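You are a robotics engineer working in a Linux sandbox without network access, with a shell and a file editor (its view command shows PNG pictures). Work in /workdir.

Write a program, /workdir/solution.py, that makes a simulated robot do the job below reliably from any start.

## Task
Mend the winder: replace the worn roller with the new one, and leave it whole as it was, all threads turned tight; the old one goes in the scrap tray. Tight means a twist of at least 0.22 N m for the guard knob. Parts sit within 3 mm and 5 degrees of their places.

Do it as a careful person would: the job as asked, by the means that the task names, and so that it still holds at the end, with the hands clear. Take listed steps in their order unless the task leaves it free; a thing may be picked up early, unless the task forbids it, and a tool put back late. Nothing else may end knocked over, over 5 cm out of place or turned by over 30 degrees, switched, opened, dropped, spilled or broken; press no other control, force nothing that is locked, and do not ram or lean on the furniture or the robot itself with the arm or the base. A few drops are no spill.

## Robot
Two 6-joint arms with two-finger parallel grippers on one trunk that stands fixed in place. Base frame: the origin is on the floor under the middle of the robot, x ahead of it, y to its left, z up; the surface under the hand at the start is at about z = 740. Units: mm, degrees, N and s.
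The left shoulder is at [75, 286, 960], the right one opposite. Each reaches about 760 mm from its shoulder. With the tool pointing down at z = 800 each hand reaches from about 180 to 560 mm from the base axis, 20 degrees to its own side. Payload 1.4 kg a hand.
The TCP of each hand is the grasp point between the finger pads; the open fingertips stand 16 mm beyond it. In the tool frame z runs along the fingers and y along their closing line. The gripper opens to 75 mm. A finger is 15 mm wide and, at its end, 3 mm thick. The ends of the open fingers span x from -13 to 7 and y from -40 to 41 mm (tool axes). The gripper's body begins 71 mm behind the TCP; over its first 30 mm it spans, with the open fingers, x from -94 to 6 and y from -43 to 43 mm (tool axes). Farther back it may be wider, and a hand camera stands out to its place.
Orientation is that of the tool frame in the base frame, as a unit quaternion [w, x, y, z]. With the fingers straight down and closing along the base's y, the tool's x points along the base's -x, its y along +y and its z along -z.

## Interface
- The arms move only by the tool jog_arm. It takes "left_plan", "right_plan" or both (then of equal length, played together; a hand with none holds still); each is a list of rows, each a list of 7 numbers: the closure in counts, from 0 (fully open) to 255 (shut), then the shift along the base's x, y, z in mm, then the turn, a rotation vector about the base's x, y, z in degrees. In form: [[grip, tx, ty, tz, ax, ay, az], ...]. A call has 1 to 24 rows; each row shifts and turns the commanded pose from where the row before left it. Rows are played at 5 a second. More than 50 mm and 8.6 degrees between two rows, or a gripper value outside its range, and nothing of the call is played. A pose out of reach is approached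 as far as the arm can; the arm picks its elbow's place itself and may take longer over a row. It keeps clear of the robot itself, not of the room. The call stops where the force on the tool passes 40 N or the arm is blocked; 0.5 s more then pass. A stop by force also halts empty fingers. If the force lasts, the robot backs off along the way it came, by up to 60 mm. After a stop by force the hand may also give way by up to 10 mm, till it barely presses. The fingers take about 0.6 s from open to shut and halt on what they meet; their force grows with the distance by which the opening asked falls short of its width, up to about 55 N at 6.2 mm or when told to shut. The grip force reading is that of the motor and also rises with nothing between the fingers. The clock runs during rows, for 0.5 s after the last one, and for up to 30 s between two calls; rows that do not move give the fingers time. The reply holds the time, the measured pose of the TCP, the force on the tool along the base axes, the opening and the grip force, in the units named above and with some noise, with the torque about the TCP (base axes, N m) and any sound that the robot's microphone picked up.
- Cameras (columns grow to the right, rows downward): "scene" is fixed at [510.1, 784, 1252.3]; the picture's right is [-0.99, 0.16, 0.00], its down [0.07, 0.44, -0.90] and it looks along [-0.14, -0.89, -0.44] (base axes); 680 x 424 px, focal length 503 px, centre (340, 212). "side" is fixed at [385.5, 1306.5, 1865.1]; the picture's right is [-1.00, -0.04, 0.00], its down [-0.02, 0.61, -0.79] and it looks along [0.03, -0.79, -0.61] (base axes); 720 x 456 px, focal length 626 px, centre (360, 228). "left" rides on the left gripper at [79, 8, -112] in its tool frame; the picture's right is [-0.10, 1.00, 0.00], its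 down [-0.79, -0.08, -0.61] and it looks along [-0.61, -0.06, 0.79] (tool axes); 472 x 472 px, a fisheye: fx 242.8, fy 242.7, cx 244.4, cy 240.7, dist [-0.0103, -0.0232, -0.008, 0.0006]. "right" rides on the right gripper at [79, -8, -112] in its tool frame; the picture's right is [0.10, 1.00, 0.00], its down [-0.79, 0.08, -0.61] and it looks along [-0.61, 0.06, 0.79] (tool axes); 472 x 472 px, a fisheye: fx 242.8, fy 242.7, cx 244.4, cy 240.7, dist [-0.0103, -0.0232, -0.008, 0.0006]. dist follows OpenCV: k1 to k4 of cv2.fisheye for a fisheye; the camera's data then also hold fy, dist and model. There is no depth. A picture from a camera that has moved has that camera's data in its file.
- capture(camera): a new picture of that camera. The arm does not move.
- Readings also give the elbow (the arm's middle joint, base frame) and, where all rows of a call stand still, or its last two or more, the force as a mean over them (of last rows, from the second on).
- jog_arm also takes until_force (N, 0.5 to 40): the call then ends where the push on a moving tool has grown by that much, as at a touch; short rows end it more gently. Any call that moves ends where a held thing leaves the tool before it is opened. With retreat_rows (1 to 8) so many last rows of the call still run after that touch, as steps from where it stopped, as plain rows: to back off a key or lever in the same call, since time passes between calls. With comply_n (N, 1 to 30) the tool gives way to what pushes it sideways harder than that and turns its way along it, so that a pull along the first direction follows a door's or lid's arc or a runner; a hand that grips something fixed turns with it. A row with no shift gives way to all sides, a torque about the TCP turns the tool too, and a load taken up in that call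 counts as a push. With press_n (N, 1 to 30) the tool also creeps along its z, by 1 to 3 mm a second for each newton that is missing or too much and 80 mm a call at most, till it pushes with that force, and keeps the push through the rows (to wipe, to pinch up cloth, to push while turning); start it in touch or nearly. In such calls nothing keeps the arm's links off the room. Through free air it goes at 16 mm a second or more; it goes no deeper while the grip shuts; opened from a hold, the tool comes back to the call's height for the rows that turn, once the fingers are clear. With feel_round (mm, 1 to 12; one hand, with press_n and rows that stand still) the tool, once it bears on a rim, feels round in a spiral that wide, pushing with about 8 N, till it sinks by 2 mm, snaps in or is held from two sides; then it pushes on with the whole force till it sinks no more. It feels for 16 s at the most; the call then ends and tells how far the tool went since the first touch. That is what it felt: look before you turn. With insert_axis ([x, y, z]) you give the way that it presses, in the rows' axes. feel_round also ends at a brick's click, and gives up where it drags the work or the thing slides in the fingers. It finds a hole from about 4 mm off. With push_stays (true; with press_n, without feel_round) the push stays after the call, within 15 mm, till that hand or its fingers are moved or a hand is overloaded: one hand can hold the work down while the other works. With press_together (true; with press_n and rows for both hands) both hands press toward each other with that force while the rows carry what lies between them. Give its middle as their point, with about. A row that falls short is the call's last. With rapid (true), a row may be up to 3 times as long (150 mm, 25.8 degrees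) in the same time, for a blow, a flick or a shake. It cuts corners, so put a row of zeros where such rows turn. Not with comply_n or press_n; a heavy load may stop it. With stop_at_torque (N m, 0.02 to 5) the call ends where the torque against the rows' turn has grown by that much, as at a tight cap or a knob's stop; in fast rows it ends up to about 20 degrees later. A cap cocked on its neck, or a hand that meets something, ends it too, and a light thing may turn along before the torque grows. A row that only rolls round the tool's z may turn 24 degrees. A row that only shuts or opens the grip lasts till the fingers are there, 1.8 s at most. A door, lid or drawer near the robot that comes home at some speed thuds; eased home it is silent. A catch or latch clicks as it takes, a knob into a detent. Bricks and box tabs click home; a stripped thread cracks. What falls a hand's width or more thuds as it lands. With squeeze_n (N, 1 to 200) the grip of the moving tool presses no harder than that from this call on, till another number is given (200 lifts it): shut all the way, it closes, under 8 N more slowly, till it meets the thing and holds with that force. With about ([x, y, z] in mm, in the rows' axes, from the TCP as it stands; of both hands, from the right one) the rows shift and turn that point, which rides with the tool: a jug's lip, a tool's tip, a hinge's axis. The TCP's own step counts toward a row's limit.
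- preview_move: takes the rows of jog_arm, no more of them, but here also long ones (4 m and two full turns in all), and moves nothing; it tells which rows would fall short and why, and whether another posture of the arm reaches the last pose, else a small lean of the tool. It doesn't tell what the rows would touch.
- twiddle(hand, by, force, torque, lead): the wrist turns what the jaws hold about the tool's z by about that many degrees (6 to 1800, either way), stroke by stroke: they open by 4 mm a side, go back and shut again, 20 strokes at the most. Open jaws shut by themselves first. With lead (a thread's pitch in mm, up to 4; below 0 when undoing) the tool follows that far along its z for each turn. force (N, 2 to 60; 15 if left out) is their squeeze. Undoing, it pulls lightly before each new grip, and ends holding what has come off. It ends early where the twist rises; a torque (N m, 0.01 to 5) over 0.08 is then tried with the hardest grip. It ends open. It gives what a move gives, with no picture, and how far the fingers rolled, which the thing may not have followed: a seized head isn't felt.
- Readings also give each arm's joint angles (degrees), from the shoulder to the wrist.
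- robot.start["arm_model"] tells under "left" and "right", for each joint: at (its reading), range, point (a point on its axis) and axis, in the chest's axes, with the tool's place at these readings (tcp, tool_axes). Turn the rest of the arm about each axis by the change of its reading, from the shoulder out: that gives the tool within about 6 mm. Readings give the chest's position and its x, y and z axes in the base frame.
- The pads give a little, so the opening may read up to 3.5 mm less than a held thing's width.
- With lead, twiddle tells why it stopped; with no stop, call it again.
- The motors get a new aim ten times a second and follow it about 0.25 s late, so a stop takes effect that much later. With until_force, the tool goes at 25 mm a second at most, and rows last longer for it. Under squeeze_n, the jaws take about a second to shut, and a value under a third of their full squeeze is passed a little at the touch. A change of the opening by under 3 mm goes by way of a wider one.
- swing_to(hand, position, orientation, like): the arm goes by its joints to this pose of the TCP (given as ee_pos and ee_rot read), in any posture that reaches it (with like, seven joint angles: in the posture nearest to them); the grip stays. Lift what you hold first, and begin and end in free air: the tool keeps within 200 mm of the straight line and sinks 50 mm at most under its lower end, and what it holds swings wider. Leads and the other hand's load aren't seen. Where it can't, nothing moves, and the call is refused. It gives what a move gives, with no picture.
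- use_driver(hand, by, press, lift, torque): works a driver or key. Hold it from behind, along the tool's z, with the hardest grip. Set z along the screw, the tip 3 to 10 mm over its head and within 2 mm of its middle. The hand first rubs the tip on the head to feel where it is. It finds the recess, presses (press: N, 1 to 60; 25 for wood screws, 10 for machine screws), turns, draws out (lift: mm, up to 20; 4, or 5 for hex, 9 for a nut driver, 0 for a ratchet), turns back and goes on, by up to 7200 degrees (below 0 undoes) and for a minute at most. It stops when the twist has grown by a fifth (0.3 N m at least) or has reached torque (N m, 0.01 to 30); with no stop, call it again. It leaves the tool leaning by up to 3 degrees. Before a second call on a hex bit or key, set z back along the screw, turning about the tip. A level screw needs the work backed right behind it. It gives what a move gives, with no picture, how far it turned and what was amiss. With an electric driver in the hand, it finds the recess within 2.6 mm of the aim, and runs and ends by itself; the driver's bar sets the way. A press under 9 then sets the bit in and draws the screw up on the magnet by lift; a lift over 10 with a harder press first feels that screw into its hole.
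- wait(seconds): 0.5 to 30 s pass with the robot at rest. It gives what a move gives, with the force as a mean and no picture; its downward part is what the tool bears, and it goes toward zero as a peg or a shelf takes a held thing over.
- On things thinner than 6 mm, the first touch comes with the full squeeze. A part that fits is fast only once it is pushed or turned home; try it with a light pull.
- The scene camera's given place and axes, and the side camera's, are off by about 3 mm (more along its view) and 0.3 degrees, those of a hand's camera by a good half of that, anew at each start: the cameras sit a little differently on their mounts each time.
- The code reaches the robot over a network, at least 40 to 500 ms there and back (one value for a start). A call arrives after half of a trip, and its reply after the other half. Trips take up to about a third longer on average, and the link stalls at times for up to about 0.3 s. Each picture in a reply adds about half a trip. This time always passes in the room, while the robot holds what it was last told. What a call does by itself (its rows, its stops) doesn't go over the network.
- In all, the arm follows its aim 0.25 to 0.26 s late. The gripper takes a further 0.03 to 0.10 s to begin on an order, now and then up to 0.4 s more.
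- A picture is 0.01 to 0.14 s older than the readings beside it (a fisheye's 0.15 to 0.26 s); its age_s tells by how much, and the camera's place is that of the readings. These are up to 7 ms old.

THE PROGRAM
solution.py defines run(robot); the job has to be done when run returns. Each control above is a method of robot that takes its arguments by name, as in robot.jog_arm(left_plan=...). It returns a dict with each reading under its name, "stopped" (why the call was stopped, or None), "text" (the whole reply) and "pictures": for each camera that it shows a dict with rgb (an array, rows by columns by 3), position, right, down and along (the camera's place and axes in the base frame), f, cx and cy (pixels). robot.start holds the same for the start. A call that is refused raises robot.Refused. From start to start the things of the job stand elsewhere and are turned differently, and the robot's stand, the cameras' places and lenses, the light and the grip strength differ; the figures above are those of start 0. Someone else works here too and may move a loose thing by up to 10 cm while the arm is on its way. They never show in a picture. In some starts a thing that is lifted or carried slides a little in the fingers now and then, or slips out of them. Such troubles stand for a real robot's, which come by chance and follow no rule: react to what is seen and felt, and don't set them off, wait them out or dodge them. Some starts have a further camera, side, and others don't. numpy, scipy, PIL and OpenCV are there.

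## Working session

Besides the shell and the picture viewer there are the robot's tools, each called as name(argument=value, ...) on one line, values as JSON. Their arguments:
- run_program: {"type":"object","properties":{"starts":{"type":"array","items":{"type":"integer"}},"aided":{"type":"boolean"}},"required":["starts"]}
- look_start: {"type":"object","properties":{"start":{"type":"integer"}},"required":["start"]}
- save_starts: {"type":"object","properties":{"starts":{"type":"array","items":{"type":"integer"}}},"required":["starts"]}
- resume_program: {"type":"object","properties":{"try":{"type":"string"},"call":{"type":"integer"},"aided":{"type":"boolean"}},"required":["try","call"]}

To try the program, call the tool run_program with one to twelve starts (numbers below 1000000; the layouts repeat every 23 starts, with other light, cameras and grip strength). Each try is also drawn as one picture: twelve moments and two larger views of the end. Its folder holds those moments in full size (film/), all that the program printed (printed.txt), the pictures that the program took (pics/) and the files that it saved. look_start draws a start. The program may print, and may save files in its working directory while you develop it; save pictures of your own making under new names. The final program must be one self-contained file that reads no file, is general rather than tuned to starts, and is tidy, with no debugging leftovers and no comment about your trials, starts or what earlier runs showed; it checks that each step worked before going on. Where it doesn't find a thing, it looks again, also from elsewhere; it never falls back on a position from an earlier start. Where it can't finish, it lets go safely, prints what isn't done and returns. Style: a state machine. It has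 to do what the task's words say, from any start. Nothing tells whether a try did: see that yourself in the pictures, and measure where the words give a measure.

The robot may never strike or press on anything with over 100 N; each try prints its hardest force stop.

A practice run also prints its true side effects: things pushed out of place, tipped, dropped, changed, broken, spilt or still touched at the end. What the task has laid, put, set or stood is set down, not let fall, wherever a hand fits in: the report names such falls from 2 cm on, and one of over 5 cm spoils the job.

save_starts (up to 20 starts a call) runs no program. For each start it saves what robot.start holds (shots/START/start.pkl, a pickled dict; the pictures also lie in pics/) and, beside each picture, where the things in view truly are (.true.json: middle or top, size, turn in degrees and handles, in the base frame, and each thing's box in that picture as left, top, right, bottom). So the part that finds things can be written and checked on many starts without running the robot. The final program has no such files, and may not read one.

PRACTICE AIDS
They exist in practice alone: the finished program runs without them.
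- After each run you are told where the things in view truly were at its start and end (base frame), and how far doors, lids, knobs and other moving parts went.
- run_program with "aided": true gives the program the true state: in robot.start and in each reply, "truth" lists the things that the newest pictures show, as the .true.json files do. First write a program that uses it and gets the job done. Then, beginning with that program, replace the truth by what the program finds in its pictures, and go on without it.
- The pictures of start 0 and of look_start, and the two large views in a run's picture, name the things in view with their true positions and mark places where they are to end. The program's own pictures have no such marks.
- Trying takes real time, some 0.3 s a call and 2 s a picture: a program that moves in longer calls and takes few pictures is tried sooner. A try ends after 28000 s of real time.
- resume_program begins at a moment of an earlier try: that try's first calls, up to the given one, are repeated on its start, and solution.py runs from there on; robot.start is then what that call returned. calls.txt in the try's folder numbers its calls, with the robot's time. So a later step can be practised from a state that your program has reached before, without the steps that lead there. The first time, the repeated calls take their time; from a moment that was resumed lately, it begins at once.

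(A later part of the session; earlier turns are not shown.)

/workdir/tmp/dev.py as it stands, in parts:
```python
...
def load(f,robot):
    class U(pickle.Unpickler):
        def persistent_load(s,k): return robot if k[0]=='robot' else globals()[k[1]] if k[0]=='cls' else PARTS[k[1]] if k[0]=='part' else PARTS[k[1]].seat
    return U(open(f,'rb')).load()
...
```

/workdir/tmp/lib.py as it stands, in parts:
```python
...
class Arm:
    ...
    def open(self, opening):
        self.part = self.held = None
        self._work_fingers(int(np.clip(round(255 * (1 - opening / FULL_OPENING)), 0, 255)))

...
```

```bash
cd /workdir && cut -c1-220 runs/028_start27/printed.txt | sed -n '/STATE fit_new_roller/,$p' | head -80; cat tmp/show.py; cat tmp/lg.py; cat tmp/tr.py
```

```text
STATE fit_new_roller call 196 t 386.3
  pic 37 call 201 r n 33 d 5.0 at [96.9 73.3 85. ] 10
  pic 38 call 203 r n 27 d 1.0 at [97.8 74.6 38.6] 10
  pic 39 call 211 r n 0 d 0.4 at [93.5 73.3 26.8] 10
   grasp new roller 0.51 [10.44  3.25  0.    0.    0.   -0.  ] lean 35 tilt 0 gap 42.9
  pic 40 call 214 r n 44 d 3.7 at [93.2 69.4 53. ] 10
   hold new roller [0.66 0.38 0.38 0.37] [ 0.13  0.23  3.67 -0.09  1.95  0.  ]
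  pic 41 call 218 r n 81 d 7.5 at [-116.2 -260.1   60. ] 0
   hold new roller [0.66 0.29 0.28 0.28] [ 0.22  0.77  3.88 -1.31  1.98  0.01]
   lowered 0 [-9.96  2.13 -1.29]
  pic 42 call 224 r n 125 d 0.4 at [-110.8 -266.2   72.5] 0
  pic 43 call 227 r n 113 d 2.5 at [ -96.5 -265.3   68.4] 0
  pic 44 call 229 r n 90 d 0.7 at [ -99.2 -266.    24.6] -10
   between new roller 0.61 0.89
  pic 45 call 232 r n 83 d 0.4 at [-102.2 -265.9   20.1] -10
   grasp new roller 0.69 [ 0.05  0.26 -0.   -0.   -0.   -0.  ] lean 10 tilt 0 gap 43.5
  pic 46 call 234 r n 105 d 0.9 at [-103.7 -265.    47.2] -10
   hold new roller [0.91 0.91 0.91 0.34] [ 0.89  0.   -1.7   0.53  2.22 -0.  ]
   STOP 236 stopped in row 14 (right hand): the held thing left the tool; the commanded pose is now the measured one
fit_new_roller: the right arm was stopped: stopped in row 14 (right hand): the held thing left the tool; the commanded pose is now the measured one
  pic 47 call 243 r n 215 d 2.7 at [-23.2 -43.8 166.3] -1
STATE fit_new_roller call 243 t 466.8
fit_new_roller: no hand can get at the new roller
STATE fit_new_roller call 245 t 469.9
fit_new_roller: no hand can get at the new roller
STATE fit_new_roller call 246 t 471.0
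fit_new_roller: no hand can get at the new roller
STATE fit_new_roller call 247 t 472.1
fit_new_roller: no hand can get at the new roller
STATE fit_new_roller call 248 t 473.2
fit_new_roller: no hand can get at the new roller
Not done: fit new roller, fit collar, fit guard, fit knob, tighten knob, inspect
END call 250 t 475.3
----------------------------------------------------------------------------------------------------------------------------------------------------------------------------------------------------------------------------
import sys,pickle,cv2,numpy as np
# show.py run out cols scale x0 y0 x1 y1 idx...
a=sys.argv; L=pickle.load(open(f'runs/{a[1]}/log.pkl','rb')); cols=int(a[3]);k=float(a[4]);x0,y0,x1,y1=map(int,a[5:9]);ims=[]
for i in map(int,a[9:]):
    im=cv2.resize(L[i]['rgb'][y0:y1,x0:x1,::-1],None,fx=k,fy=k,interpolation=cv2.INTER_CUBIC)
    cv2.putText(im,f"{i} {L[i]['tag']}",(3,14),0,.5,(0,255,255)); ims.append(im)
while len(ims)%cols: ims.append(ims[0]*0)
cv2.imwrite(a[2],np.vstack([np.hstack(ims[i:i+cols]) for i in range(0,len(ims),cols)]))
from lib import *
import pickle
np.set_printoptions(precision=2,suppress=True,linewidth=200)
_c={}
def log(run):
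    if run not in _c: _c[run]=pickle.load(open(f'/workdir/runs/{run}/log.pkl','rb'))
    return _c[run]
def view(run,i):
    l=log(run)[i]
    v=View(dict(position=l['p'],right=l['R'][:,0],down=l['R'][:,1],along=l['R'][:,2],f=l['focal'][0],fy=l['focal'][1],cx=l['centre'][0],cy=l['centre'][1],dist=l['dist'],rgb=l['rgb']))
    v.gain=l.get('gain',v.gain); v.tool=Pose(l['tp'],l['tR']); v.tag=l['tag']; v.l=l
    return v
def tri(obs):
    A=np.zeros((3,3));b=np.zeros(3)
    for p,d in obs:
        M=np.eye(3)-np.outer(d,d);A+=M;b+=M@p
    x=np.linalg.solve(A,b); return x,[round(norm(np.cross(x-p,d)),2) for p,d in obs]
def draw(v,pts,k=3,box=(0,0,472,472),cols=None,base=None):
    x0,y0,x1,y1=box
    im=cv2.resize(np.clip(v.rgb[y0:y1,x0:x1,::-1]*v.gain[::-1],0,255).astype(np.uint8),None,fx=k,fy=k,interpolation=cv2.INTER_CUBIC) if base is None else base
    for j,P in enumerate(pts):
        P=np.array(P,float)
        if len(P)==0: continue
        px=v.pixels(P) if P.shape[-1]==3 else P
        for u in px: cv2.circle(im,tuple(np.round(((u+.5-(x0,y0))*k-.5)*16).astype(int).tolist()),12,(cols or [(255,0,255),(255,255,0),(0,255,255),(255,255,255)])[j%4],-1,cv2.LINE_AA,4)
    return im
def grid(ims,cols,out):
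    ims=list(ims)
    while len(ims)%cols: ims.append(ims[0]*0)
    cv2.imwrite(out,np.vstack([np.hstack(ims[i:i+cols]) for i in range(0,len(ims),cols)]))
def boxpts(lo,hi,step=3):
    P=[]
    for a in range(3):
        o=[b for b in range(3) if b!=a]
        for u in (lo[o[0]],hi[o[0]]):
            for w in (lo[o[1]],hi[o[1]]):
                for t in np.arange(lo[a],hi[a],step):
                    p=[0,0,0];p[a]=t;p[o[0]]=u;p[o[1]]=w;P.append(p)
    return np.array(P)
def circ(c,r,n=24): a=np.arange(n)*2*np.pi/n; return np.array(c)+r*np.c_[np.cos(a),np.sin(a),0*a]
from lg import *
import sys,json
# tr.py run name a b : truth of a part in the winder frame against the estimate in the hand
run,name,a,b=sys.argv[1],sys.argv[2],int(sys.argv[3]),int(sys.argv[4])
L=log(run); o=None
for l in L:
    for t in l['truth'] or []:
        if t['name']=='scrap tray' and o is None: o=np.array(t.get('centre',t.get('top')))[:2]-(0,290)
o=np.r_[o,740]
for i,l in enumerate(L):
    if a<=i<=b:
        T=[(np.array(t['centre'])-o,t['tilt']) for t in l['truth'] or [] if t['name']==name]
        e=''
        if l['held']:
            p=Pose(l['tp'],l['tR'])*Pose(*l['held']); part=[q for q in (KNOB,GUARD,COLLAR,WORN_ROLLER,NEW_ROLLER) if q.name==l['part']][0]
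            c={'guard knob':(0,0,13),'guard':(0,-28,12)}.get(part.name,part.middle); e=f'est {p.at(c).round(1)} tilt {tilt_of(p):.1f}'
        print(i,l['call'],l['hand'][0],l['tag'][-18:],'tool',l['tp'].round(1),'gap',l['gap'],'true',*[f'{c} t{t}' for c,t in T],e)
```

```bash
cd /workdir && cat > tmp/cl.py <<'E'
import pickle,sys,numpy as np
np.set_printoptions(precision=1,suppress=True,linewidth=200)
C=pickle.load(open(f'/workdir/runs/{sys.argv[1]}/calls.pkl','rb'))
for n,st,name,k,r in C:
    if int(sys.argv[2])<=n<=int(sys.argv[3]):
        h='left' if 'left_plan' in k or k.get('hand')=='left' else 'right'
        P=np.array(k.get(h+'_plan',[[0]*7]))
        print(n,name[:5],h[0],len(P),'g',P[-1,0],'sum',P[:,1:].sum(0),{a:b for a,b in k.items() if 'plan' not in a and name=='jog_arm'},'t',r['t'],'pos',np.array(r[h+'_ee_pos']),'F',np.array(r[h+'_ft_force']),'M',r[h+'_moment'][2],'gap',r[h+'_finger_gap'],r['stopped'] or '',[l for l in r['text'].split('\n') if 'ound' in l or 'hear' in l])
E
python3 tmp/cl.py 028_start39 84 100; python3 tmp/show.py 028_start39 tmp/o.png 3 1 0 0 472 472 9 10 11; cd tmp; python3 tr.py 028_start39 'guard knob' 8 12
```

```text
84 jog_a r 21 g 255.0 sum [ -4.4  -6.4  -2.7  -0.2  -5.9 179.7] {'rapid': True} t 222.1 pos [ 431.9 -105.4  853.8] F [0.7 0.4 1.4] M -0.06 gap 32.7  []
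85 jog_a r 6 g 255.0 sum [ 1.7 -0.3  9.4 -0.1 -0.8 -1. ] {} t 224.2 pos [ 431.4 -105.8  854.4] F [ 0.  -0.8 -4.5] M 0.0 gap 32.7  []
86 jog_a r 2 g 69 sum [0 0 0 0 0 0] {} t 225.7 pos [ 429.5 -107.1  854.2] F [-1.2 -0.5 -0.4] M -0.01 gap 54.6  []
87 jog_a r 18 g 69.0 sum [   2.5    6.5   -6.2   -0.6    8.2 -178.7] {'rapid': True} t 230.2 pos [ 433.3 -101.6  852.5] F [2.5 1.1 0.5] M 0.04 gap 54.6  []
89 jog_a r 6 g 69.0 sum [-0.1  0.5 -0.8  0.4  0.3  0.3] {} t 232.8 pos [435.4 -98.3 855.6] F [-0.4 -0.4  0.6] M -0.02 gap 54.6  []
90 jog_a r 2 g 255 sum [0 0 0 0 0 0] {'squeeze_n': 30.0} t 235.1 pos [434.2 -98.3 855.4] F [ 0.2 -0.4 -0.2] M -0.02 gap 32.8  []
91 jog_a r 21 g 255.0 sum [ -4.7  -5.9  -2.4  -0.2  -5.5 179.7] {'rapid': True} t 240.2 pos [ 431.6 -105.8  853.6] F [-1.7 -0.5 -0.5] M -0.01 gap 32.8  []
92 jog_a r 6 g 255.0 sum [ 1.8 -1.5  9.  -0.2 -0.8 -0.6] {} t 242.3 pos [ 430.  -107.   857.3] F [ 1.   1.4 -0.5] M -0.01 gap 32.8  []
93 jog_a r 6 g 255.0 sum [-1.6 -1.2  3.7 -0.4  0.5 -0.1] {} t 244.4 pos [ 428.4 -109.3  860.4] F [-1.3 -1.1 -1. ] M 0.01 gap 32.8  []
94 jog_a r 2 g 69 sum [0 0 0 0 0 0] {} t 245.8 pos [ 428.7 -109.4  860.4] F [-0.6  1.  -0.9] M 0.01 gap 54.8  []
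95 jog_a r 18 g 69.0 sum [   4.1    8.7   -9.8   -0.1    7.6 -179.1] {'rapid': True} t 250.3 pos [ 433.4 -100.6  853.7] F [2.4 0.9 0.7] M 0.02 gap 54.8  []
96 jog_a r 6 g 69.0 sum [ 0.1  0.  -0.2  0.1  0.4  0.1] {} t 252.4 pos [433.4 -98.9 854.5] F [-1.2  0.  -1.3] M 0.02 gap 54.8  []
97 jog_a r 2 g 255 sum [0 0 0 0 0 0] {'squeeze_n': 30.0} t 255.7 pos [433.6 -99.1 854.6] F [-1.1 -0.3 -0.7] M 0.01 gap 0.0  []
98 jog_a r 2 g 255 sum [0 0 0 0 0 0] {} t 256.9 pos [433.6 -99.1 854.6] F [-1.4  0.  -0.6] M 0.02 gap 0.0  []
99 jog_a r 12 g 255.0 sum [-0.9 -0.8 44.5 -0.2  0.1  0.1] {} t 260.2 pos [432.8 -99.5 896.7] F [ 0.1 -0.3 -0.1] M -0.02 gap 0.0  []
100 jog_a r 2 g 69 sum [0 0 0 0 0 0] {} t 261.9 pos [433.  -99.5 896.7] F [1.9 2.  0.7] M -0.03 gap 54.0  []
8 65 r take_off_knob take tool [ -2.  -55.6 109.8] gap 54.5 true [  0. -55. 103.] t0 
9 88 r take_off_knob take tool [ -1.9 -56.5 110.2] gap 54.6 true [  0. -55. 106.] t0 
10 102 r nob reach_for_knob tool [-16.7 -53.7 152.3] gap 54.0 true [ -68. -135.   21.] t93 
11 104 r nob reach_for_knob tool [ -1.1 -56.4 129.8] gap 54.0 true [ -68. -135.   21.] t93 
12 108 r take_off_knob take tool [ -2.1 -56.9 111.6] gap 54.0 true [ -68. -135.   21.] t93 
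```

View /workdir/tmp/o.png

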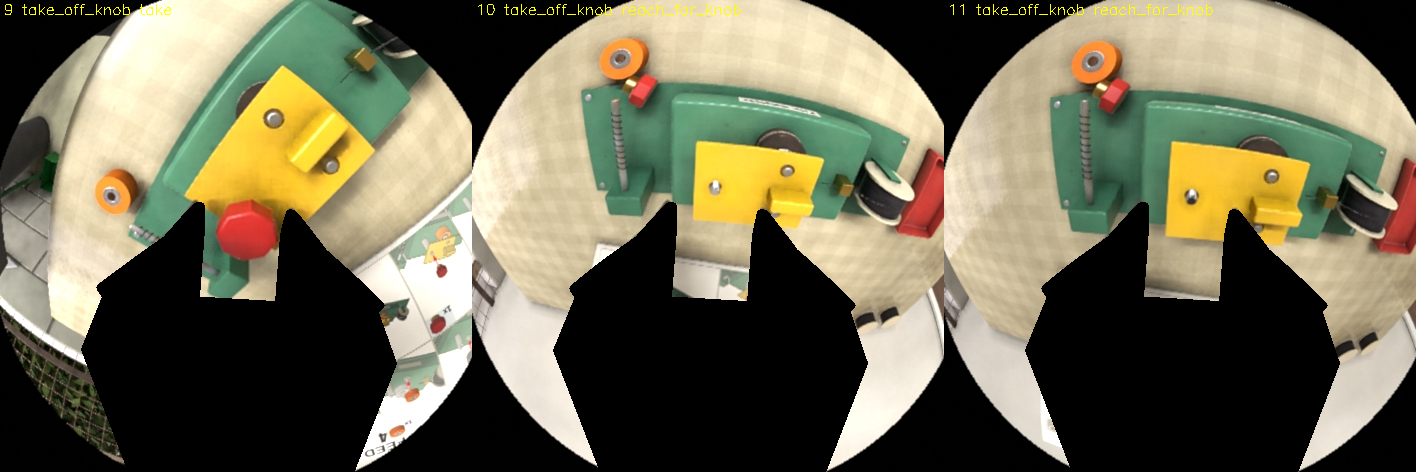

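```bash
cd /workdir && python3 tmp/show.py 028_start27 tmp/o.png 3 1 0 0 472 472 37 38 39 40 46 47; cd tmp; python3 tr.py 028_start27 'new roller' 36 50; python3 cl.py 028_start27 232 243; cd ..; grep -h -A2 "pull" runs/02[3-8]*/printed.txt | grep pull | awk '{print $2}' | sort -n | uniq -c | awk '{printf "%s:%s ", $2,$1}'
```

```text
36 196 l p_worn_roller find tool [ -2.7 295.5  65.8] gap 60.5 true 
37 201 r it_new_roller find tool [96.9 73.3 85. ] gap 60.3 true 
38 203 r new_roller pick_up tool [97.8 74.6 38.6] gap 60.3 true 
39 211 r new_roller pick_up tool [93.5 73.3 26.8] gap 42.9 true 
40 214 r _roller check_hold tool [93.2 69.4 53. ] gap 42.9 true est [98.2 68.9 38.4] tilt 3.5
41 218 r _roller check_hold tool [-116.2 -260.1   60. ] gap 42.9 true est [-112.6 -261.4   45.1] tilt 1.7
42 224 r it_new_roller find tool [-110.8 -266.2   72.5] gap 59.8 true 
43 227 r it_new_roller find tool [ -96.5 -265.3   68.4] gap 59.8 true 
44 229 r new_roller pick_up tool [ -99.2 -266.    24.6] gap 59.8 true 
45 232 r new_roller pick_up tool [-102.2 -265.9   20.1] gap 43.5 true 
46 234 r _roller check_hold tool [-103.7 -265.    47.2] gap 43.3 true est [ -99.  -265.6   39.1] tilt 0.4
47 243 r it_new_roller find tool [-23.2 -43.8 166.3] gap 59.7 true 
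233 jog_a r 10 g 255.0 sum [-0.5  0.  29.5 -0.1  0.1  0. ] {} t 452.2 pos [ 384.2 -359.3  782.5] F [ 0.9 -0.4 -1.5] M -0.03 gap 43.3  []
235 jog_a r 8 g 255.0 sum [-1.3 -0.  71.6  0.1  0.3 -0.1] {} t 454.6 pos [ 386.4 -358.6  855.2] F [ 1.7  0.  -1. ] M 0.02 gap 43.3  []
236 jog_a r 17 g 255.0 sum [ 80.3 247.7   4.4  -2.3  -0.5  10.2] {} t 457.9 pos [ 468.  -149.3  857.2] F [3.5 1.6 0.6] M -0.06 gap 13.2 stopped in row 14 (right hand): the held thing left the tool; the commanded pose is now the measured one []
237 swing r 1 g 0 sum [0 0 0 0 0 0] {} t 458.6 pos [ 469.1 -151.   857.7] F [ 1.  -0.2 -0.5] M -0.01 gap 0.0  []
238 jog_a r 2 g 255 sum [0 0 0 0 0 0] {'squeeze_n': 30.0} t 459.6 pos [ 469.1 -150.9  857.7] F [ 0.8 -0.5  0.5] M 0.0 gap 0.0  []
239 jog_a r 2 g 255 sum [0 0 0 0 0 0] {} t 460.6 pos [ 469.  -150.9  857.7] F [ 0.2 -0.1  0.8] M 0.01 gap 0.0  []
240 jog_a r 12 g 255.0 sum [ 3.  -2.6 47.6  0.2 -0.5 -0.1] {} t 463.6 pos [ 468.  -152.8  895. ] F [ 1.7 -0.2 -0.3] M 0.02 gap 0.0  []
241 jog_a r 6 g 255.0 sum [ 0.  0.  0. -0. -0. -0.] {} t 465.4 pos [ 468.6 -152.3  903.8] F [2.  0.5 0.5] M -0.02 gap 0.0  []
242 jog_a r 2 g 50 sum [0 0 0 0 0 0] {} t 466.8 pos [ 468.7 -152.1  903.8] F [2.1 0.9 1. ] M -0.01 gap 59.7  []
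-0.2:1 -0.0:2 0.0:6 0.1:18 0.2:24 0.3:67 0.4:75 0.5:78 0.6:47 0.7:27 0.8:15 0.9:14 1.0:6 1.1:2 1.2:2 1.4:1 3.7:1 3.8:1 4.1:1 5.0:2 5.3:1 5.9:4 6.0:1 6.1:2 6.3:1 6.5:1 6.8:2 7.3:1 7.5:1 7.6:3 7.7:1 8.0:1 8.1:1 8.2:1 8.3:1 8.4:1 8.6:1 8.7:1 9.0:1 9.2:1 10.5:1 10.7:1 11.5:1 11.7:1 11.9:1 12.2:1 12.6:1 13.0:3 13.1:3 13.5:1 13.9:1 14.4:1 14.7:1 15.0:1 15.6:1 15.7:1 15.8:2 15.9:1 16.7:1 16.9:1 17.4:1 17.7:1 18.7:1 
```

View /workdir/tmp/o.png

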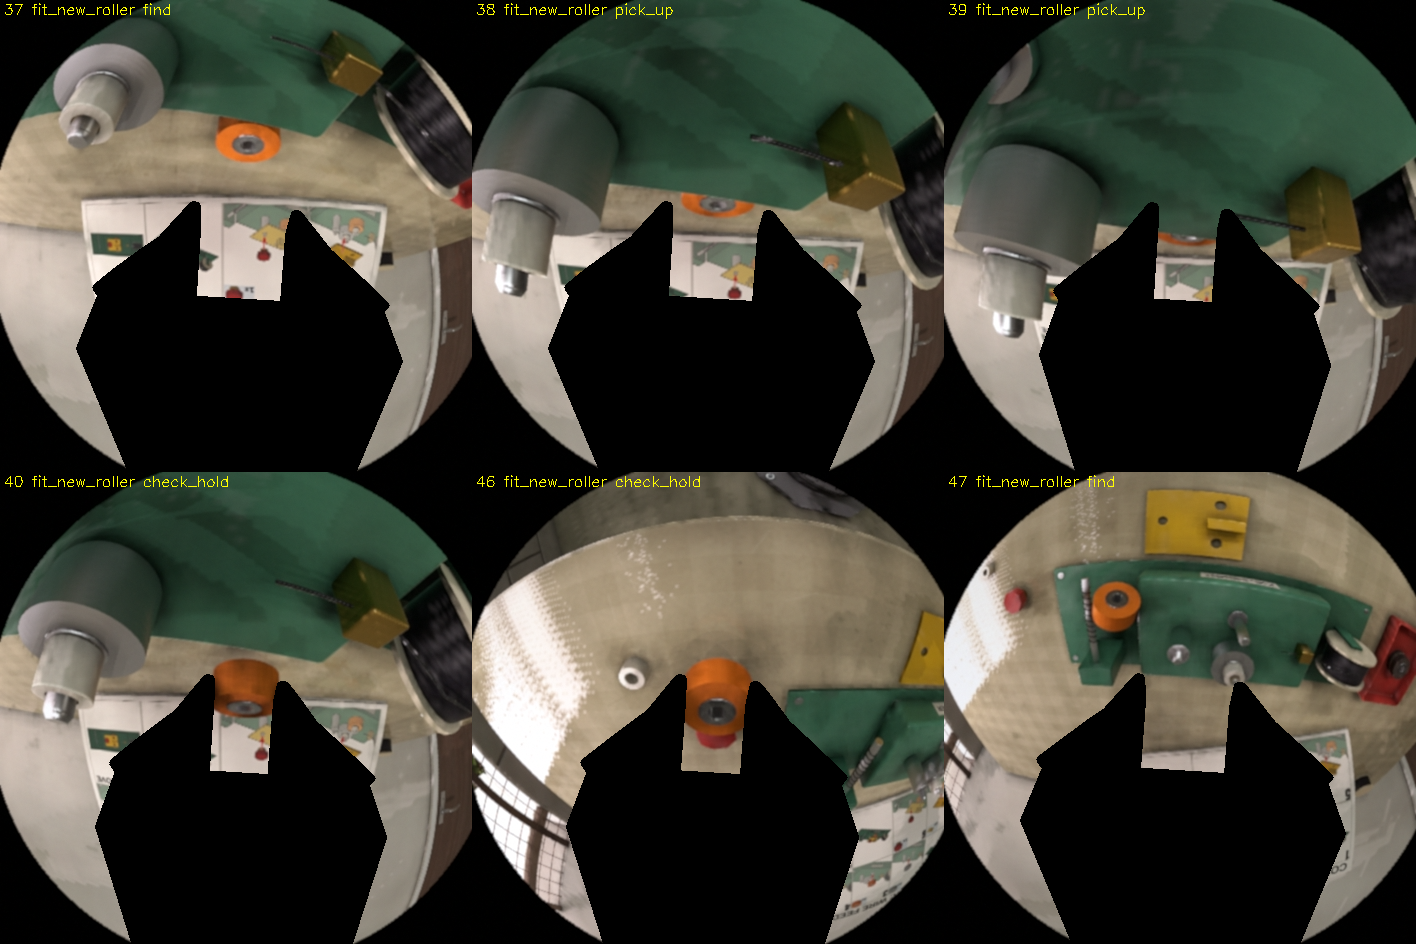

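```bash
cd /workdir && for d in runs/0[12]*; do n=$(grep -c "^STATE" $d/printed.txt 2>/dev/null); s=$(grep -E "^[a-z_]+: .*(left the tool|slipped)" $d/printed.txt 2>/dev/null | cut -c1-90 | tr '\n' '|'); e=$(grep -c "is mended" $d/printed.txt 2>/dev/null); echo "$(basename $d) states=$n mended=$e $s"; done | awk '{split($2,a,"="); if (a[2]>=6) print}'
```

```text
014_start0 states=12 mended=0 
018_start1 states=11 mended=0 tighten_knob: the right arm was stopped: stopped in row 13 (right hand): the held thing le|
018_start14 states=7 mended=0 
018_start21 states=6 mended=0 
018_start22 states=6 mended=0 
018_start3 states=12 mended=0 
018_start6 states=10 mended=0 
018_start8 states=6 mended=0 
018_start9 states=8 mended=0 
024_start1 states=12 mended=1 
024_start11 states=12 mended=1 
024_start14 states=12 mended=1 
024_start2 states=12 mended=1 
024_start21 states=13 mended=1 take_off_guard: the right arm was stopped: stopped in row 9 (right hand): the held thing l|
024_start22 states=12 mended=1 
024_start4 states=12 mended=0 
024_start6 states=12 mended=1 
024_start7 states=13 mended=1 fit_new_roller: the right arm was stopped: stopped in row 10 (right hand): the held thing |
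024_start8 states=13 mended=1 
028_start23 states=12 mended=1 
028_start26 states=12 mended=1 
028_start27 states=12 mended=0 fit_new_roller: the right arm was stopped: stopped in row 14 (right hand): the held thing |
028_start28 states=12 mended=1 
028_start32 states=12 mended=1 
028_start33 states=12 mended=1 
028_start35 states=13 mended=1 
028_start36 states=12 mended=1 
028_start37 states=12 mended=1 
028_start38 states=12 mended=1 
028_start39 states=7 mended=0 
028_start40 states=12 mended=1 
```

```bash
cd /workdir && grep -h -B1 -A0 "hold" runs/028*/printed.txt | grep hold | awk '{print}' | python3 -c "
import sys,re
for l in sys.stdin:
    m=re.findall(r'\[([^\]]*)\]',l); r=list(map(float,m[0].split())); d=list(map(float,m[1].split()))
    if d[2]<-3 or max(r)<0.55: print(l.strip())
"; echo; grep -E "STATE|^[a-z_]+:" runs/028_start38/printed.txt; sed -n '/STATE fit_collar/,/STATE fit_guard/p' runs/028_start35/printed.txt | cut -c1-200
```

```text
hold collar [0.21 0.21 0.22 0.22] [ 0.  0. -8.  0.  0.  0.]
hold guard [0.88 0.88 0.88 0.88] [-0.38  0.9  -6.1  -0.28 -0.85 -0.21]
hold worn roller [0.43 0.42 0.28 0.25] [-0.26 -0.35 -1.95  0.09 -0.03 -0.  ]
hold collar [0.51 0.53 0.32 0.32] [ 0.41 -0.45  1.12  0.28  0.61 -0.  ]
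hold collar [0.22 0.22 0.21 0.24] [ -0.12  -0.1  -14.1    0.08  -0.06  -0.  ]
hold collar [0.44 0.45 0.24 0.18] [ 0.09 -1.06 -1.26  0.52  0.26  0.  ]
hold collar [0.37 0.41 0.25 0.19] [ 0.   -0.75 -1.25  0.56 -0.1  -0.  ]
hold collar [0.42 0.33 0.33 0.29] [-0.01 -0.1   0.06  0.11 -0.04 -0.  ]
hold collar [0.38 0.38 0.21 0.23] [ 0.18  0.09 -0.28 -0.08  0.03  0.  ]
hold collar [0.48 0.48 0.31 0.3 ] [ 0.4  -0.03  1.64  0.02  0.38 -0.  ]
hold collar [0.51 0.29 0.27 0.25] [ 0.2  -0.09  2.55  0.06  0.15  0.  ]
hold collar [0.51 0.51 0.42 0.37] [ 0.2  -0.21 -1.82  0.14  0.13 -0.  ]
hold guard knob [0.93 0.93 0.94 0.94] [ 0.45 -0.41 -3.92  1.14  0.58 -0.  ]
hold collar [0.5  0.51 0.5  0.32] [ 0.34 -0.14 -1.55  0.09  0.11 -0.  ]
hold guard [0.84 0.84 0.83 0.84] [-0.19 -0.61 -6.13 -1.47 -0.99  0.3 ]

STATE survey call 2 t 1.8
STATE take_off_knob call 8 t 10.5
STATE take_off_guard call 100 t 247.0
STATE take_off_collar call 122 t 286.7
STATE take_off_worn_roller call 144 t 329.1
STATE scrap_worn_roller call 167 t 373.7
STATE fit_new_roller call 189 t 416.6
STATE fit_collar call 225 t 483.7
STATE fit_guard call 260 t 545.9
STATE fit_knob call 380 t 757.1
STATE tighten_knob call 407 t 806.8
STATE inspect call 504 t 1060.5
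STATE fit_collar call 207 t 495.9
  pic 45 call 212 r n 144 d 2.0 at [-102.  -330.8   66.8] 0
  pic 46 call 214 r n 80 d 0.7 at [ -97.4 -334.5   25.8] 0
   between collar 0.5 0.59
  pic 47 call 218 r n 88 d 0.4 at [ -99.6 -332.4   22.6] 0
   grasp collar 0.33 [ 0.11 -4.33 -0.   -0.    0.    0.  ] lean 10 tilt 0 gap 19.1
  pic 48 call 220 r n 132 d 0.6 at [-100.7 -332.1   53.8] 0
   hold collar [0.44 0.45 0.24 0.18] [ 0.09 -1.06 -1.26  0.52  0.26  0.  ]
  pic 49 call 223 r n 198 d 2.2 at [-26.   -2.6 124.3] 0
   hold collar [0.37 0.41 0.25 0.19] [ 0.   -0.75 -1.25  0.56 -0.1  -0.  ]
  pic 50 call 225 r n 196 d 0.6 at [-22.4   1.6 118. ] 0
   over 87.0 [-22.04   0.63  92.4 ] [ 0.38 -0.18 -1.4   0.07  0.09 -0.23]
   in [-22.5    0.72  77.77] [-1.1, -0.7, -0.7]
   lowered 0 [0.68 2.09 0.33]
  pic 51 call 241 r n 183 d 0.9 at [-24.1   0.3 132.7] 0
fit_collar: the collar does not sit in its place
STATE fit_collar call 243 t 571.6
  pic 52 call 246 r n 190 d 0.7 at [-24.9   1.  131.6] 0
  pic 53 call 248 r n 127 d 0.5 at [-23.6   1.7  92.6] 0
   between collar 0.5 0.5
  pic 54 call 251 r n 134 d 0.2 at [-24.9   0.7  86.6] 0
   grasp collar 0.31 [ 0.2  -0.01 -0.    0.    0.    0.  ] lean 10 tilt 0 gap 19.0
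  pic 55 call 253 r n 190 d 0.3 at [-24.7   0.9 117.8] 0
   hold collar [0.42 0.33 0.33 0.29] [-0.01 -0.1   0.06  0.11 -0.04 -0.  ]
  pic 56 call 257 r n 201 d 0.2 at [-25.7   0.1 125.4] 0
   hold collar [0.38 0.38 0.21 0.23] [ 0.18  0.09 -0.28 -0.08  0.03  0.  ]
  pic 57 call 259 r n 181 d 0.3 at [-24.3   1.2 110.8] 0
   over 87.0 [-21.24   0.75  91.21] [-0.49 -0.31 -0.22  0.13 -0.16 -0.02]
   in [-23.01  -0.71  79.26] [0.3, 0.8, 0.3]
   lowered 0 [ 0.27  0.36 -0.22]
  pic 58 call 266 r n 190 d 0.3 at [-25.8  -0.  128.9] 0
STATE fit_guard call 266 t 611.0
```

```bash
cd /workdir && sed -n '/STATE fit_guard/,/STATE fit_knob/p' runs/028_start38/printed.txt | cut -c1-200; cd tmp; python3 tr.py 028_start38 guard 50 72;  python3 tr.py 028_start35 collar 45 58; cd ..; python3 tmp/show.py 028_start35 tmp/o.png 4 2 140 100 340 300 46 47 48 49 50 51 52 58
```

```text
STATE fit_guard call 260 t 545.9
  pic 54 call 264 r n 160 d 1.1 at [-121.   -78.5   67.9] 0
  pic 55 call 266 r n 132 d 0.8 at [-116.2  -77.1   27.5] 0
   between guard 0.69 0.94
  pic 56 call 269 r n 135 d 0.2 at [-118.4  -78.    23.7] 0
   grasp guard 0.68 [ 0.12  0.12 -0.    0.    0.   -0.14] lean 10 tilt 0 gap 35.7
  pic 57 call 271 r n 126 d 0.2 at [-116.   -77.    54.5] 0
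   hold guard [0.91 0.92 0.91 0.85] [-0.37 -0.11 -1.06 -0.57 -0.68  0.03]
  pic 58 call 274 r n 179 d 0.6 at [ -3.    4.9 141. ] 0
   hold guard [0.91 0.91 0.92 0.79] [-1.18  0.01 -0.63 -0.32  0.13  0.18]
  pic 59 call 276 r n 175 d 0.6 at [  0.    6.7 124.9] 0
   over 95.5 [ 0.44  6.02 97.94] [ 0.36  0.35  1.57  0.03  0.03 -0.01]
  pic 60 call 288 r n 175 d 0.6 at [ -2.5   5.9 120. ] 0
   over 89.0 [ 1.82  6.51 95.33] [-0.69 -0.03 -2.31 -0.18  0.78 -0.42]
   in [ 1.64  5.9  93.9 ] [-4.7, -2.0, -0.4]
  pic 61 call 301 r n 180 d 0.4 at [ -1.3   6.8 136.6] 1
   hold guard [0.87 0.87 0.87 0.81] [-0.75 -0.   -0.01  0.08  0.39  0.3 ]
  pic 62 call 303 r n 177 d 0.4 at [  3.1   9.2 129.3] 0
   over 95.5 [  1.26   6.26 102.8 ] [-0.29 -0.01 -3.29  0.27  0.53  0.07]
  pic 63 call 315 r n 177 d 0.4 at [ -0.6   6.7 124. ] 0
   over 89.0 [  2.78   6.   100.35] [-1.4   0.36 -7.31  0.01  1.46  0.3 ]
   in [ 2.84  5.66 97.58] [-1.7, 0.2, 5.7]
  pic 64 call 328 r n 182 d 0.8 at [  0.2   7.  136. ] 0
   hold guard [0.84 0.84 0.83 0.84] [-0.19 -0.61 -6.13 -1.47 -0.99  0.3 ]
  pic 65 call 330 r n 178 d 0.4 at [ -0.    8.5 126.1] 0
   over 95.5 [ 1.35  5.85 96.58] [ 0.55  0.49  2.92  0.02 -0.67  0.27]
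  pic 66 call 342 r n 179 d 0.1 at [ -0.2   5.6 115.9] 0
   over 89.0 [ 1.87  6.34 95.06] [-0.25 -0.13 -2.06  0.27 -1.24 -0.36]
   in [ 1.17  5.71 92.23] [-0.8, 0.6, 3.2]
  pic 67 call 356 r n 184 d 0.4 at [  2.2   9.  138.6] 0
   hold guard [0.83 0.83 0.83 0.81] [-0.04 -0.03  0.04 -0.16 -0.07  0.03]
  pic 68 call 358 r n 183 d 0.8 at [ -1.9   6.6 129.7] 0
   over 95.5 [-1.33  6.24 99.97] [ 0.46  0.11 -0.47 -0.02 -0.19  0.24]
  pic 69 call 362 r n 176 d 0.4 at [ -2.1   6.2 117.6] 0
   over 89.0 [-1.33  6.02 91.79] [ 0.09  0.25  1.21  0.18 -1.02  0.12]
   in [-2.44  5.41 81.95] [-5.4, -2.8, -1.2]
   lowered 0 [-1.72  0.68  0.66]
  pic 70 call 380 r n 198 d 0.7 at [ -3.    6.3 157.5] 0
STATE fit_knob call 380 t 757.1
50 242 r t_collar thread_on tool [-24.5   0.3 113.2] gap 18.5 true est [-22.1   0.4 101.2] tilt 0.1
51 249 r _collar check_hold tool [-25.6  -0.5 119.3] gap 18.5 true est [-23.3  -0.6 107.2] tilt 0.7
52 251 r t_collar thread_on tool [-25.4   0.1 111.5] gap 18.5 true est [-23.    0.1  99.4] tilt 0.4
53 260 r fit_collar find tool [-25.2   0.5 130.5] gap 35.4 true 
54 264 r fit_guard find tool [-121.   -78.5   67.9] gap 52.5 true 
55 266 r fit_guard pick_up tool [-116.2  -77.1   27.5] gap 52.5 true 
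56 269 r fit_guard pick_up tool [-118.4  -78.    23.7] gap 35.7 true 
57 271 r t_guard check_hold tool [-116.   -77.    54.5] gap 35.7 true est [-114.  -105.5   42.7] tilt 0.4
58 274 r t_guard check_hold tool [ -3.    4.9 141. ] gap 35.7 true est [ -0.9 -23.6 129.3] tilt 0.5
59 276 r it_guard thread_on tool [  0.    6.7 124.9] gap 35.7 true est [  1.5 -21.9 113.2] tilt 0.1
60 288 r it_guard thread_on tool [ -2.5   5.9 120. ] gap 35.7 true est [ -1.2 -22.7 108.3] tilt 0.3
61 301 r t_guard check_hold tool [ -1.3   6.8 136.6] gap 35.7 true est [  0.5 -21.7 124.8] tilt 0.8
62 303 r it_guard thread_on tool [  3.1   9.2 129.3] gap 35.6 true est [  4.6 -19.2 117.3] tilt 1.2
63 315 r it_guard thread_on tool [ -0.6   6.7 124. ] gap 35.6 true est [  0.6 -22.  112.5] tilt 0.5
64 328 r t_guard check_hold tool [  0.2   7.  136. ] gap 35.6 true est [  1.5 -21.6 124.5] tilt 1.2
65 330 r it_guard thread_on tool [ -0.    8.5 126.1] gap 35.6 true est [  0.  -19.8 108.2] tilt 0.8
66 342 r it_guard thread_on tool [ -0.2   5.6 115.9] gap 35.6 true est [ -0.6 -22.9  98.3] tilt 1.8
67 356 r t_guard check_hold tool [  2.2   9.  138.6] gap 35.6 true est [  2.2 -19.3 120.6] tilt 1.8
68 358 r it_guard thread_on tool [ -1.9   6.6 129.7] gap 35.6 true est [ -1.5 -21.8 111.9] tilt 0.2
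69 362 r it_guard thread_on tool [ -2.1   6.2 117.6] gap 35.6 true est [ -2.1 -22.3 100. ] tilt 1.2
70 380 r fit_guard find tool [ -3.    6.3 157.5] gap 52.2 true 
71 384 r fit_knob find tool [ -47.3 -264.7   58.1] gap 49.5 true 
72 386 r fit_knob pick_up tool [ -44.5 -267.8   21.3] gap 49.5 true 
45 212 r fit_collar find tool [-102.  -330.8   66.8] gap 35.7 true 
46 214 r fit_collar pick_up tool [ -97.4 -334.5   25.8] gap 35.7 true 
47 218 r fit_collar pick_up tool [ -99.6 -332.4   22.6] gap 19.1 true 
48 220 r _collar check_hold tool [-100.7 -332.1   53.8] gap 19.1 true est [ -98.3 -331.1   38.2] tilt 0.1
49 223 r _collar check_hold tool [-26.   -2.6 124.3] gap 19.1 true est [-23.7  -1.9 108.6] tilt 0.9
50 225 r t_collar thread_on tool [-22.4   1.6 118. ] gap 19.1 true est [-19.9   2.7 102.4] tilt 0.7
51 241 r fit_collar find tool [-24.1   0.3 132.7] gap 35.9 true 
52 246 r fit_collar find tool [-24.9   1.  131.6] gap 35.9 true 
53 248 r fit_collar pick_up tool [-23.6   1.7  92.6] gap 35.9 true 
54 251 r fit_collar pick_up tool [-24.9   0.7  86.6] gap 19.0 true 
55 253 r _collar check_hold tool [-24.7   0.9 117.8] gap 19.0 true est [-21.6   0.5 105.2] tilt 0.1
56 257 r _collar check_hold tool [-25.7   0.1 125.4] gap 19.0 true est [-22.6  -0.3 112.8] tilt 0.1
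57 259 r t_collar thread_on tool [-24.3   1.2 110.8] gap 19.0 true est [-21.2   0.8  98.2] tilt 0.2
58 266 r fit_collar find tool [-25.8  -0.  128.9] gap 36.0 true 
```

View /workdir/tmp/o.png

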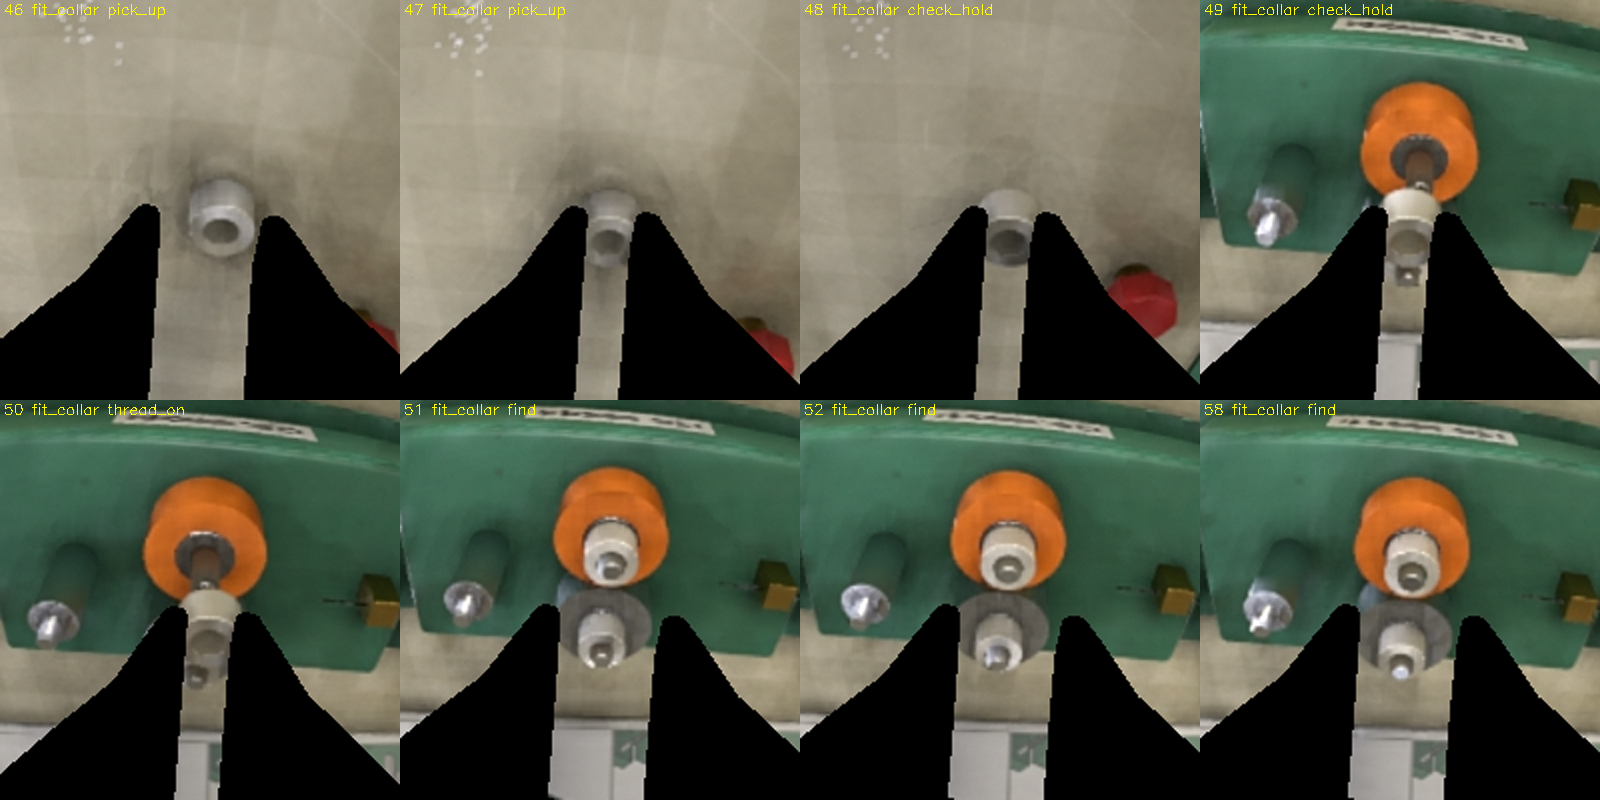

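```bash
cd /workdir && cat tmp/th.py; python3 tmp/th.py 028 | cut -c1-200; python3 - <<'E'
import pickle
L=pickle.load(open('runs/028_start38/log.pkl','rb'))
print(L[58]['truth'])
E
```

```text
import sys,glob,re,numpy as np
np.set_printoptions(precision=1,suppress=True,linewidth=200,sign=' ',floatmode='fixed')
def arrs(l): return [np.array(a.replace(',',' ').split(),float) for a in re.findall(r'\[([^\]]*)\]',l)]
for part in ('guard','collar','roller','knob'):
  print('=====',part)
  for d in sorted(sum([glob.glob(f'/workdir/runs/{r}_*') for r in sys.argv[1].split(',')],[])):
    st=''; o=[]; hold=None; n=0; off=None
    for l in open(d+'/printed.txt'):
        if l.startswith('STATE'): st=l.split()[1]
        if l.startswith('  pic'): n=int(l.split()[6])
        if part not in st: continue
        if l.startswith('   grasp'): o.append(f'G(n{n} s{l.split("[")[0].split()[-1]})')
        if l.startswith('   hold'):
            hold=arrs(l)[1]
            if st.startswith('take'): off=hold
        if st.startswith('fit'):
            if l.startswith('   over'): over=arrs(l)[0]
            if l.startswith('   in ') and '[' in l: o.append(f'h{hold[:3]} o{over[:2]} z{arrs(l)[0][2]:.0f}')
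            if l.startswith('   on '): o.append(f'h{hold[:3]} o{over[:2]} on{arrs(l)[0]}')
            if l.startswith('   turned'): o.append(f't{arrs(l)[0]}')
            if l.startswith('   lowered'): o.append(f'L{arrs(l)[0]}')
    print(d[-7:].replace('start',''),'off',off[:3] if off is not None else '',' '.join(o[1:])[:520])
===== guard
23 off [-0.2  0.2  1.1] G(n128 s0.59) h[-0.3  0.1 -0.0] o[ 0.1  6.2] z82 L[ 0.8 -0.2  0.6]
26 off [ 0.1  0.4  0.5] G(n128 s0.67) h[-1.2  0.1 -0.2] o[ 1.3  6.8] z83 L[ 0.6 -0.1  1.2]
27 off [ 0.4  0.3  0.3] 
28 off [ 0.0  0.3  0.2] G(n141 s0.65) h[-0.1  0.1 -0.5] o[ 0.9  6.1] z82 L[ 0.2 -0.3  1.0]
32 off [ 0.5 -0.1 -0.6] G(n132 s0.54) h[-0.4  0.1  0.3] o[ 1.1  7.0] z82 L[ 0.0  0.7  0.2]
33 off [ 0.1  0.3  0.3] G(n142 s0.58) h[-0.3  0.3 -0.4] o[ 1.4  6.7] z93 h[-0.4  0.2 -0.2] o[ 1.2  6.7] z84 L[-1.0  0.7  0.9]
35 off [-0.1  0.5  0.9] G(n146 s0.61) h[-0.2  0.1 -0.2] o[ 0.4  5.6] z83 L[ 0.2 -0.8  0.8]
36 off [ 0.3  0.3 -0.2] G(n136 s0.61) h[-1.2  0.1  0.0] o[ 1.1  7.0] z82 L[-0.0  1.3  0.7]
37 off [ 0.5  0.2  0.4] G(n144 s0.68) h[-1.2  0.1 -0.5] o[ 0.7  6.6] z84 L[ 0.6  0.5  0.7]
38 off [ 0.5  0.3  0.4] G(n135 s0.68) h[-1.2  0.0 -0.6] o[ 1.8  6.5] z94 h[-0.8 -0.0 -0.0] o[ 2.8  6.0] z98 h[-0.2 -0.6 -6.1] o[ 1.9  6.3] z92 h[-0.0 -0.0  0.0] o[-1.3  6.0] z82 L[-1.7  0.7  0.7]
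39 off  
40 off [ 0.1  0.5  0.1] G(n103 s0.69) h[-1.0  0.3  0.5] o[ 0.7  7.1] z82 L[ 0.7  1.4 -0.0]
===== collar
23 off [ 0.1 -0.4  1.5] G(n127 s0.43) h[ 0.6 -0.2 -2.7] o[-20.9   0.5] z77 L[-0.3  0.7  1.0]
26 off [ 0.0  0.0 -8.0] G(n89 s0.27) h[ 0.1  0.8 -0.8] o[-21.3   0.4] z77 L[ 0.9 -1.8 -0.8]
27 off [ 0.3  0.2  0.3] 
28 off [ 0.3  0.3 -0.2] G(n96 s0.68) h[ 0.2 -0.6 -0.9] o[-21.4   0.3] z78 L[ 0.7  0.4 -0.5]
32 off [ 0.7 -0.3  1.4] G(n111 s0.71) h[-0.0 -0.3 -1.1] o[-22.0   1.2] z79 L[-0.2  2.1 -0.3]
33 off [ 0.4 -0.4  3.0] G(n87 s0.52) h[-0.0  0.2 -0.3] o[-21.4   1.2] z80 L[-0.7  0.6  0.6]
35 off [ -0.1  -0.1 -14.1] G(n88 s0.33) h[ 0.0 -0.8 -1.2] o[-22.0   0.6] z78 L[ 0.7  2.1  0.3] G(n134 s0.31) h[ 0.2  0.1 -0.3] o[-21.2   0.8] z79 L[ 0.3  0.4 -0.2]
36 off [ 0.6 -0.2  1.8] G(n110 s0.67) h[ 0.1 -0.3 -0.6] o[-21.8   0.3] z81 L[ 0.1  1.4  0.2]
37 off [ 0.2 -0.1  2.5] G(n88 s0.48) h[ 0.2 -0.2 -1.8] o[-21.6   0.1] z78 L[ 0.6  2.0  1.1]
38 off [ 0.9  0.1  1.1] G(n118 s0.45) h[-0.2 -0.1 -0.9] o[-22.4   0.5] z84 h[-0.1 -0.2 -1.2] o[-21.2   0.6] z81 L[ 0.1  0.8 -1.0]
39 off  
40 off [ 0.2 -0.1  0.8] G(n97 s0.79) h[ 0.3  0.1 -0.8] o[-20.9   0.5] z83 L[ 0.2  0.8 -0.6]
===== roller
23 off [ 0.2  0.6 -2.1] G(n65 s0.84) G(n108 s0.68) h[ 0.3  0.1 -2.0] o[-21.7   0.5] z77 L[-1.1  1.6  0.6]
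26 off [ 0.8  0.3 -2.6] G(n41 s0.56) G(n65 s0.69) h[-0.3 -0.1 -0.5] o[-21.2   0.3] z78 L[ 0.8 -0.4 -0.5]
27 off [ 0.3  0.0 -1.1] G(n47 s0.83) G(n0 s0.51) L[-10.0   2.1  -1.3] G(n83 s0.69)
28 off [ 0.1  0.6 -2.0] G(n44 s0.46) G(n128 s0.89) h[-0.4  0.1 -0.1] o[-21.3  -0.0] z80 L[ 1.2 -0.5 -1.0]
32 off [-0.3 -0.3 -1.9] G(n133 s0.84) G(n113 s0.67) h[ 0.2  0.1 -1.8] o[-21.8   1.0] z78 L[-1.2  1.2  0.4]
33 off [ 0.6  0.1 -1.6] G(n87 s0.92) G(n89 s0.68) h[ 0.2  0.1 -2.1] o[-21.5   0.1] z77 L[ 0.1 -0.0  1.0]
35 off [ 0.3  0.1 -1.2] G(n87 s0.88) G(n49 s0.66) h[ 0.3  0.2 -1.0] o[-22.2   0.1] z79 L[-0.4  1.4  0.4]
36 off [-0.2  0.2 -0.9] G(n132 s0.59) G(n57 s0.45) h[ 1.6  0.1 -2.3] o[-22.3   0.9] z79 L[-1.1  2.2  0.7]
37 off [ 0.4  0.3 -1.4] G(n126 s0.8) G(n45 s0.58) h[ 0.1 -0.2 -0.4] o[-21.8   0.8] z84 h[ 0.4 -0.2 -0.7] o[-21.6   0.9] z85 h[ 0.6 -0.1 -0.8] o[-19.8   0.8] z77 L[ 0.3  0.9 -0.7]
38 off [ 0.6  0.7 -2.2] G(n124 s0.8) G(n127 s0.65) h[ 0.0  0.2 -1.7] o[-21.6   0.5] z76 L[-0.8  1.2  0.7]
39 off  
40 off [-0.0  0.7 -2.4] G(n70 s0.92) G(n103 s0.68) h[ 0.2  0.1 -1.7] o[-21.1   0.5] z77 L[ 0.8  0.1  0.1]
===== knob
23 off [ 0.1 -0.4 -1.0] h[ 0.6  0.2 -1.9] o[  0.3 -54.6] on[ -0.8 -54.8  93.2] t[ -1.4 -57.0  92.3]
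26 off [ 0.5 -0.5 -2.1] h[ 0.2  0.1 -1.1] o[  1.2 -54.3] on[ -1.0 -54.1  91.6] t[  0.2 -54.9  91.0]
27 off [-0.0 -0.1  0.5] 
28 off [-0.1 -0.5 -1.3] h[ 0.2  0.2 -0.5] o[  0.7 -54.5] on[ -1.2 -55.1  92.6] t[ -0.8 -55.2  91.8]
32 off [-0.1 -0.5 -1.8] h[ 0.5  0.4 -2.0] o[  1.1 -54.4] on[ -1.1 -54.2  93.5] t[ -3.0 -53.0  92.7]
33 off [-0.1 -0.4 -0.5] h[ 0.3 -0.0 -0.3] o[  0.4 -54.4] on[ -1.5 -53.9  93.1] t[ -3.9 -55.7  92.8]
35 off [-0.1 -0.1 -1.8] h[ 0.2  0.1 -0.6] o[  0.2 -55.0] on[ -0.7 -55.0  92.3] t[  0.3 -52.0  91.6]
36 off [ 0.4 -0.1 -2.0] h[ 0.5  0.1 -1.4] o[  0.8 -54.5] on[ -1.7 -54.6  92.3] t[  1.4 -53.1  91.6]
37 off [-0.3  0.2 -1.7] h[ 0.3  0.2 -0.6] o[  1.4 -55.2] on[ -0.5 -56.3  93.8] t[ -0.0 -52.6  92.9]
38 off [ 0.5 -0.4 -3.9] h[ 0.2  0.2 -0.9] o[  1.2 -55.0] on[ -0.5 -54.9  92.0] t[ -0.3 -53.9  91.5]
39 off  
40 off [-0.0 -0.2 -1.0] h[ 0.1  0.0 -0.8] o[  1.0 -54.1] on[ -1.0 -53.9  92.6] t[ -0.6 -55.0  92.1]
[{'name': 'roller', 'centre': [462.0, -100.0, 795.0], 'size': [44.0, 44.0, 24.0], 'yaw': 133.0, 'tilt': 0, 'foot_top_z': [783.0, 807.0]}, {'name': 'idler wheel', 'centre': [507.0, -100.0, 795.0], 'size': [44.0, 44.0, 24.0], 'yaw': -90.0, 'tilt': 0, 'foot_top_z': [783.0, 807.0]}, {'name': 'spacer collar', 'centre': [462.0, -100.0, 814.0], 'size': [20.0, 20.0, 14.0], 'yaw': -101.0, 'tilt': 0, 'foot_top_z': [807.0, 821.0]}, {'name': 'spacer collar', 'centre': [508.0, -100.0, 814.0], 'size': [20.0, 20.0, 14.0], 'yaw': -90.0, 'tilt': 0, 'foot_top_z': [807.0, 821.0]}, {'name': 'roller guard', 'centre': [484.0, -123.0, 868.0], 'size': [100.0, 76.0, 24.0], 'yaw': -90.0, 'tilt': 0, 'foot_top_z': [856.0, 880.0]}, {'name': 'guard knob', 'centre': [444.0, -367.0, 753.0], 'size': [34.0, 34.0, 26.0], 'yaw': -48.0, 'tilt': 0, 'foot_top_z': [740.0, 766.0]}, {'name': 'worn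 roller', 'centre': [483.0, 192.0, 756.0], 'size': [44.0, 44.0, 24.0], 'yaw': 0.0, 'tilt': 0, 'foot_top_z': [744.0, 768.0]}, {'name': 'scrap tray', 'top': [485.0, 190.0, 744.0], 'size': [140.0, 100.0], 'yaw': 0.0}, {'name': 'scrap tray', 'centre': [485.0, 190.0, 754.0], 'size': [150.0, 110.0, 28.0], 'yaw': 0.0, 'tilt': 0, 'foot_top_z': [740.0, 768.0]}, {'name': 'leaflet', 'centre': [792.0, 3.0, 873.0], 'size': [420.0, 193.0, 265.0], 'yaw': -96.0, 'tilt': 0, 'foot_top_z': [740.0, 1005.0]}]
```

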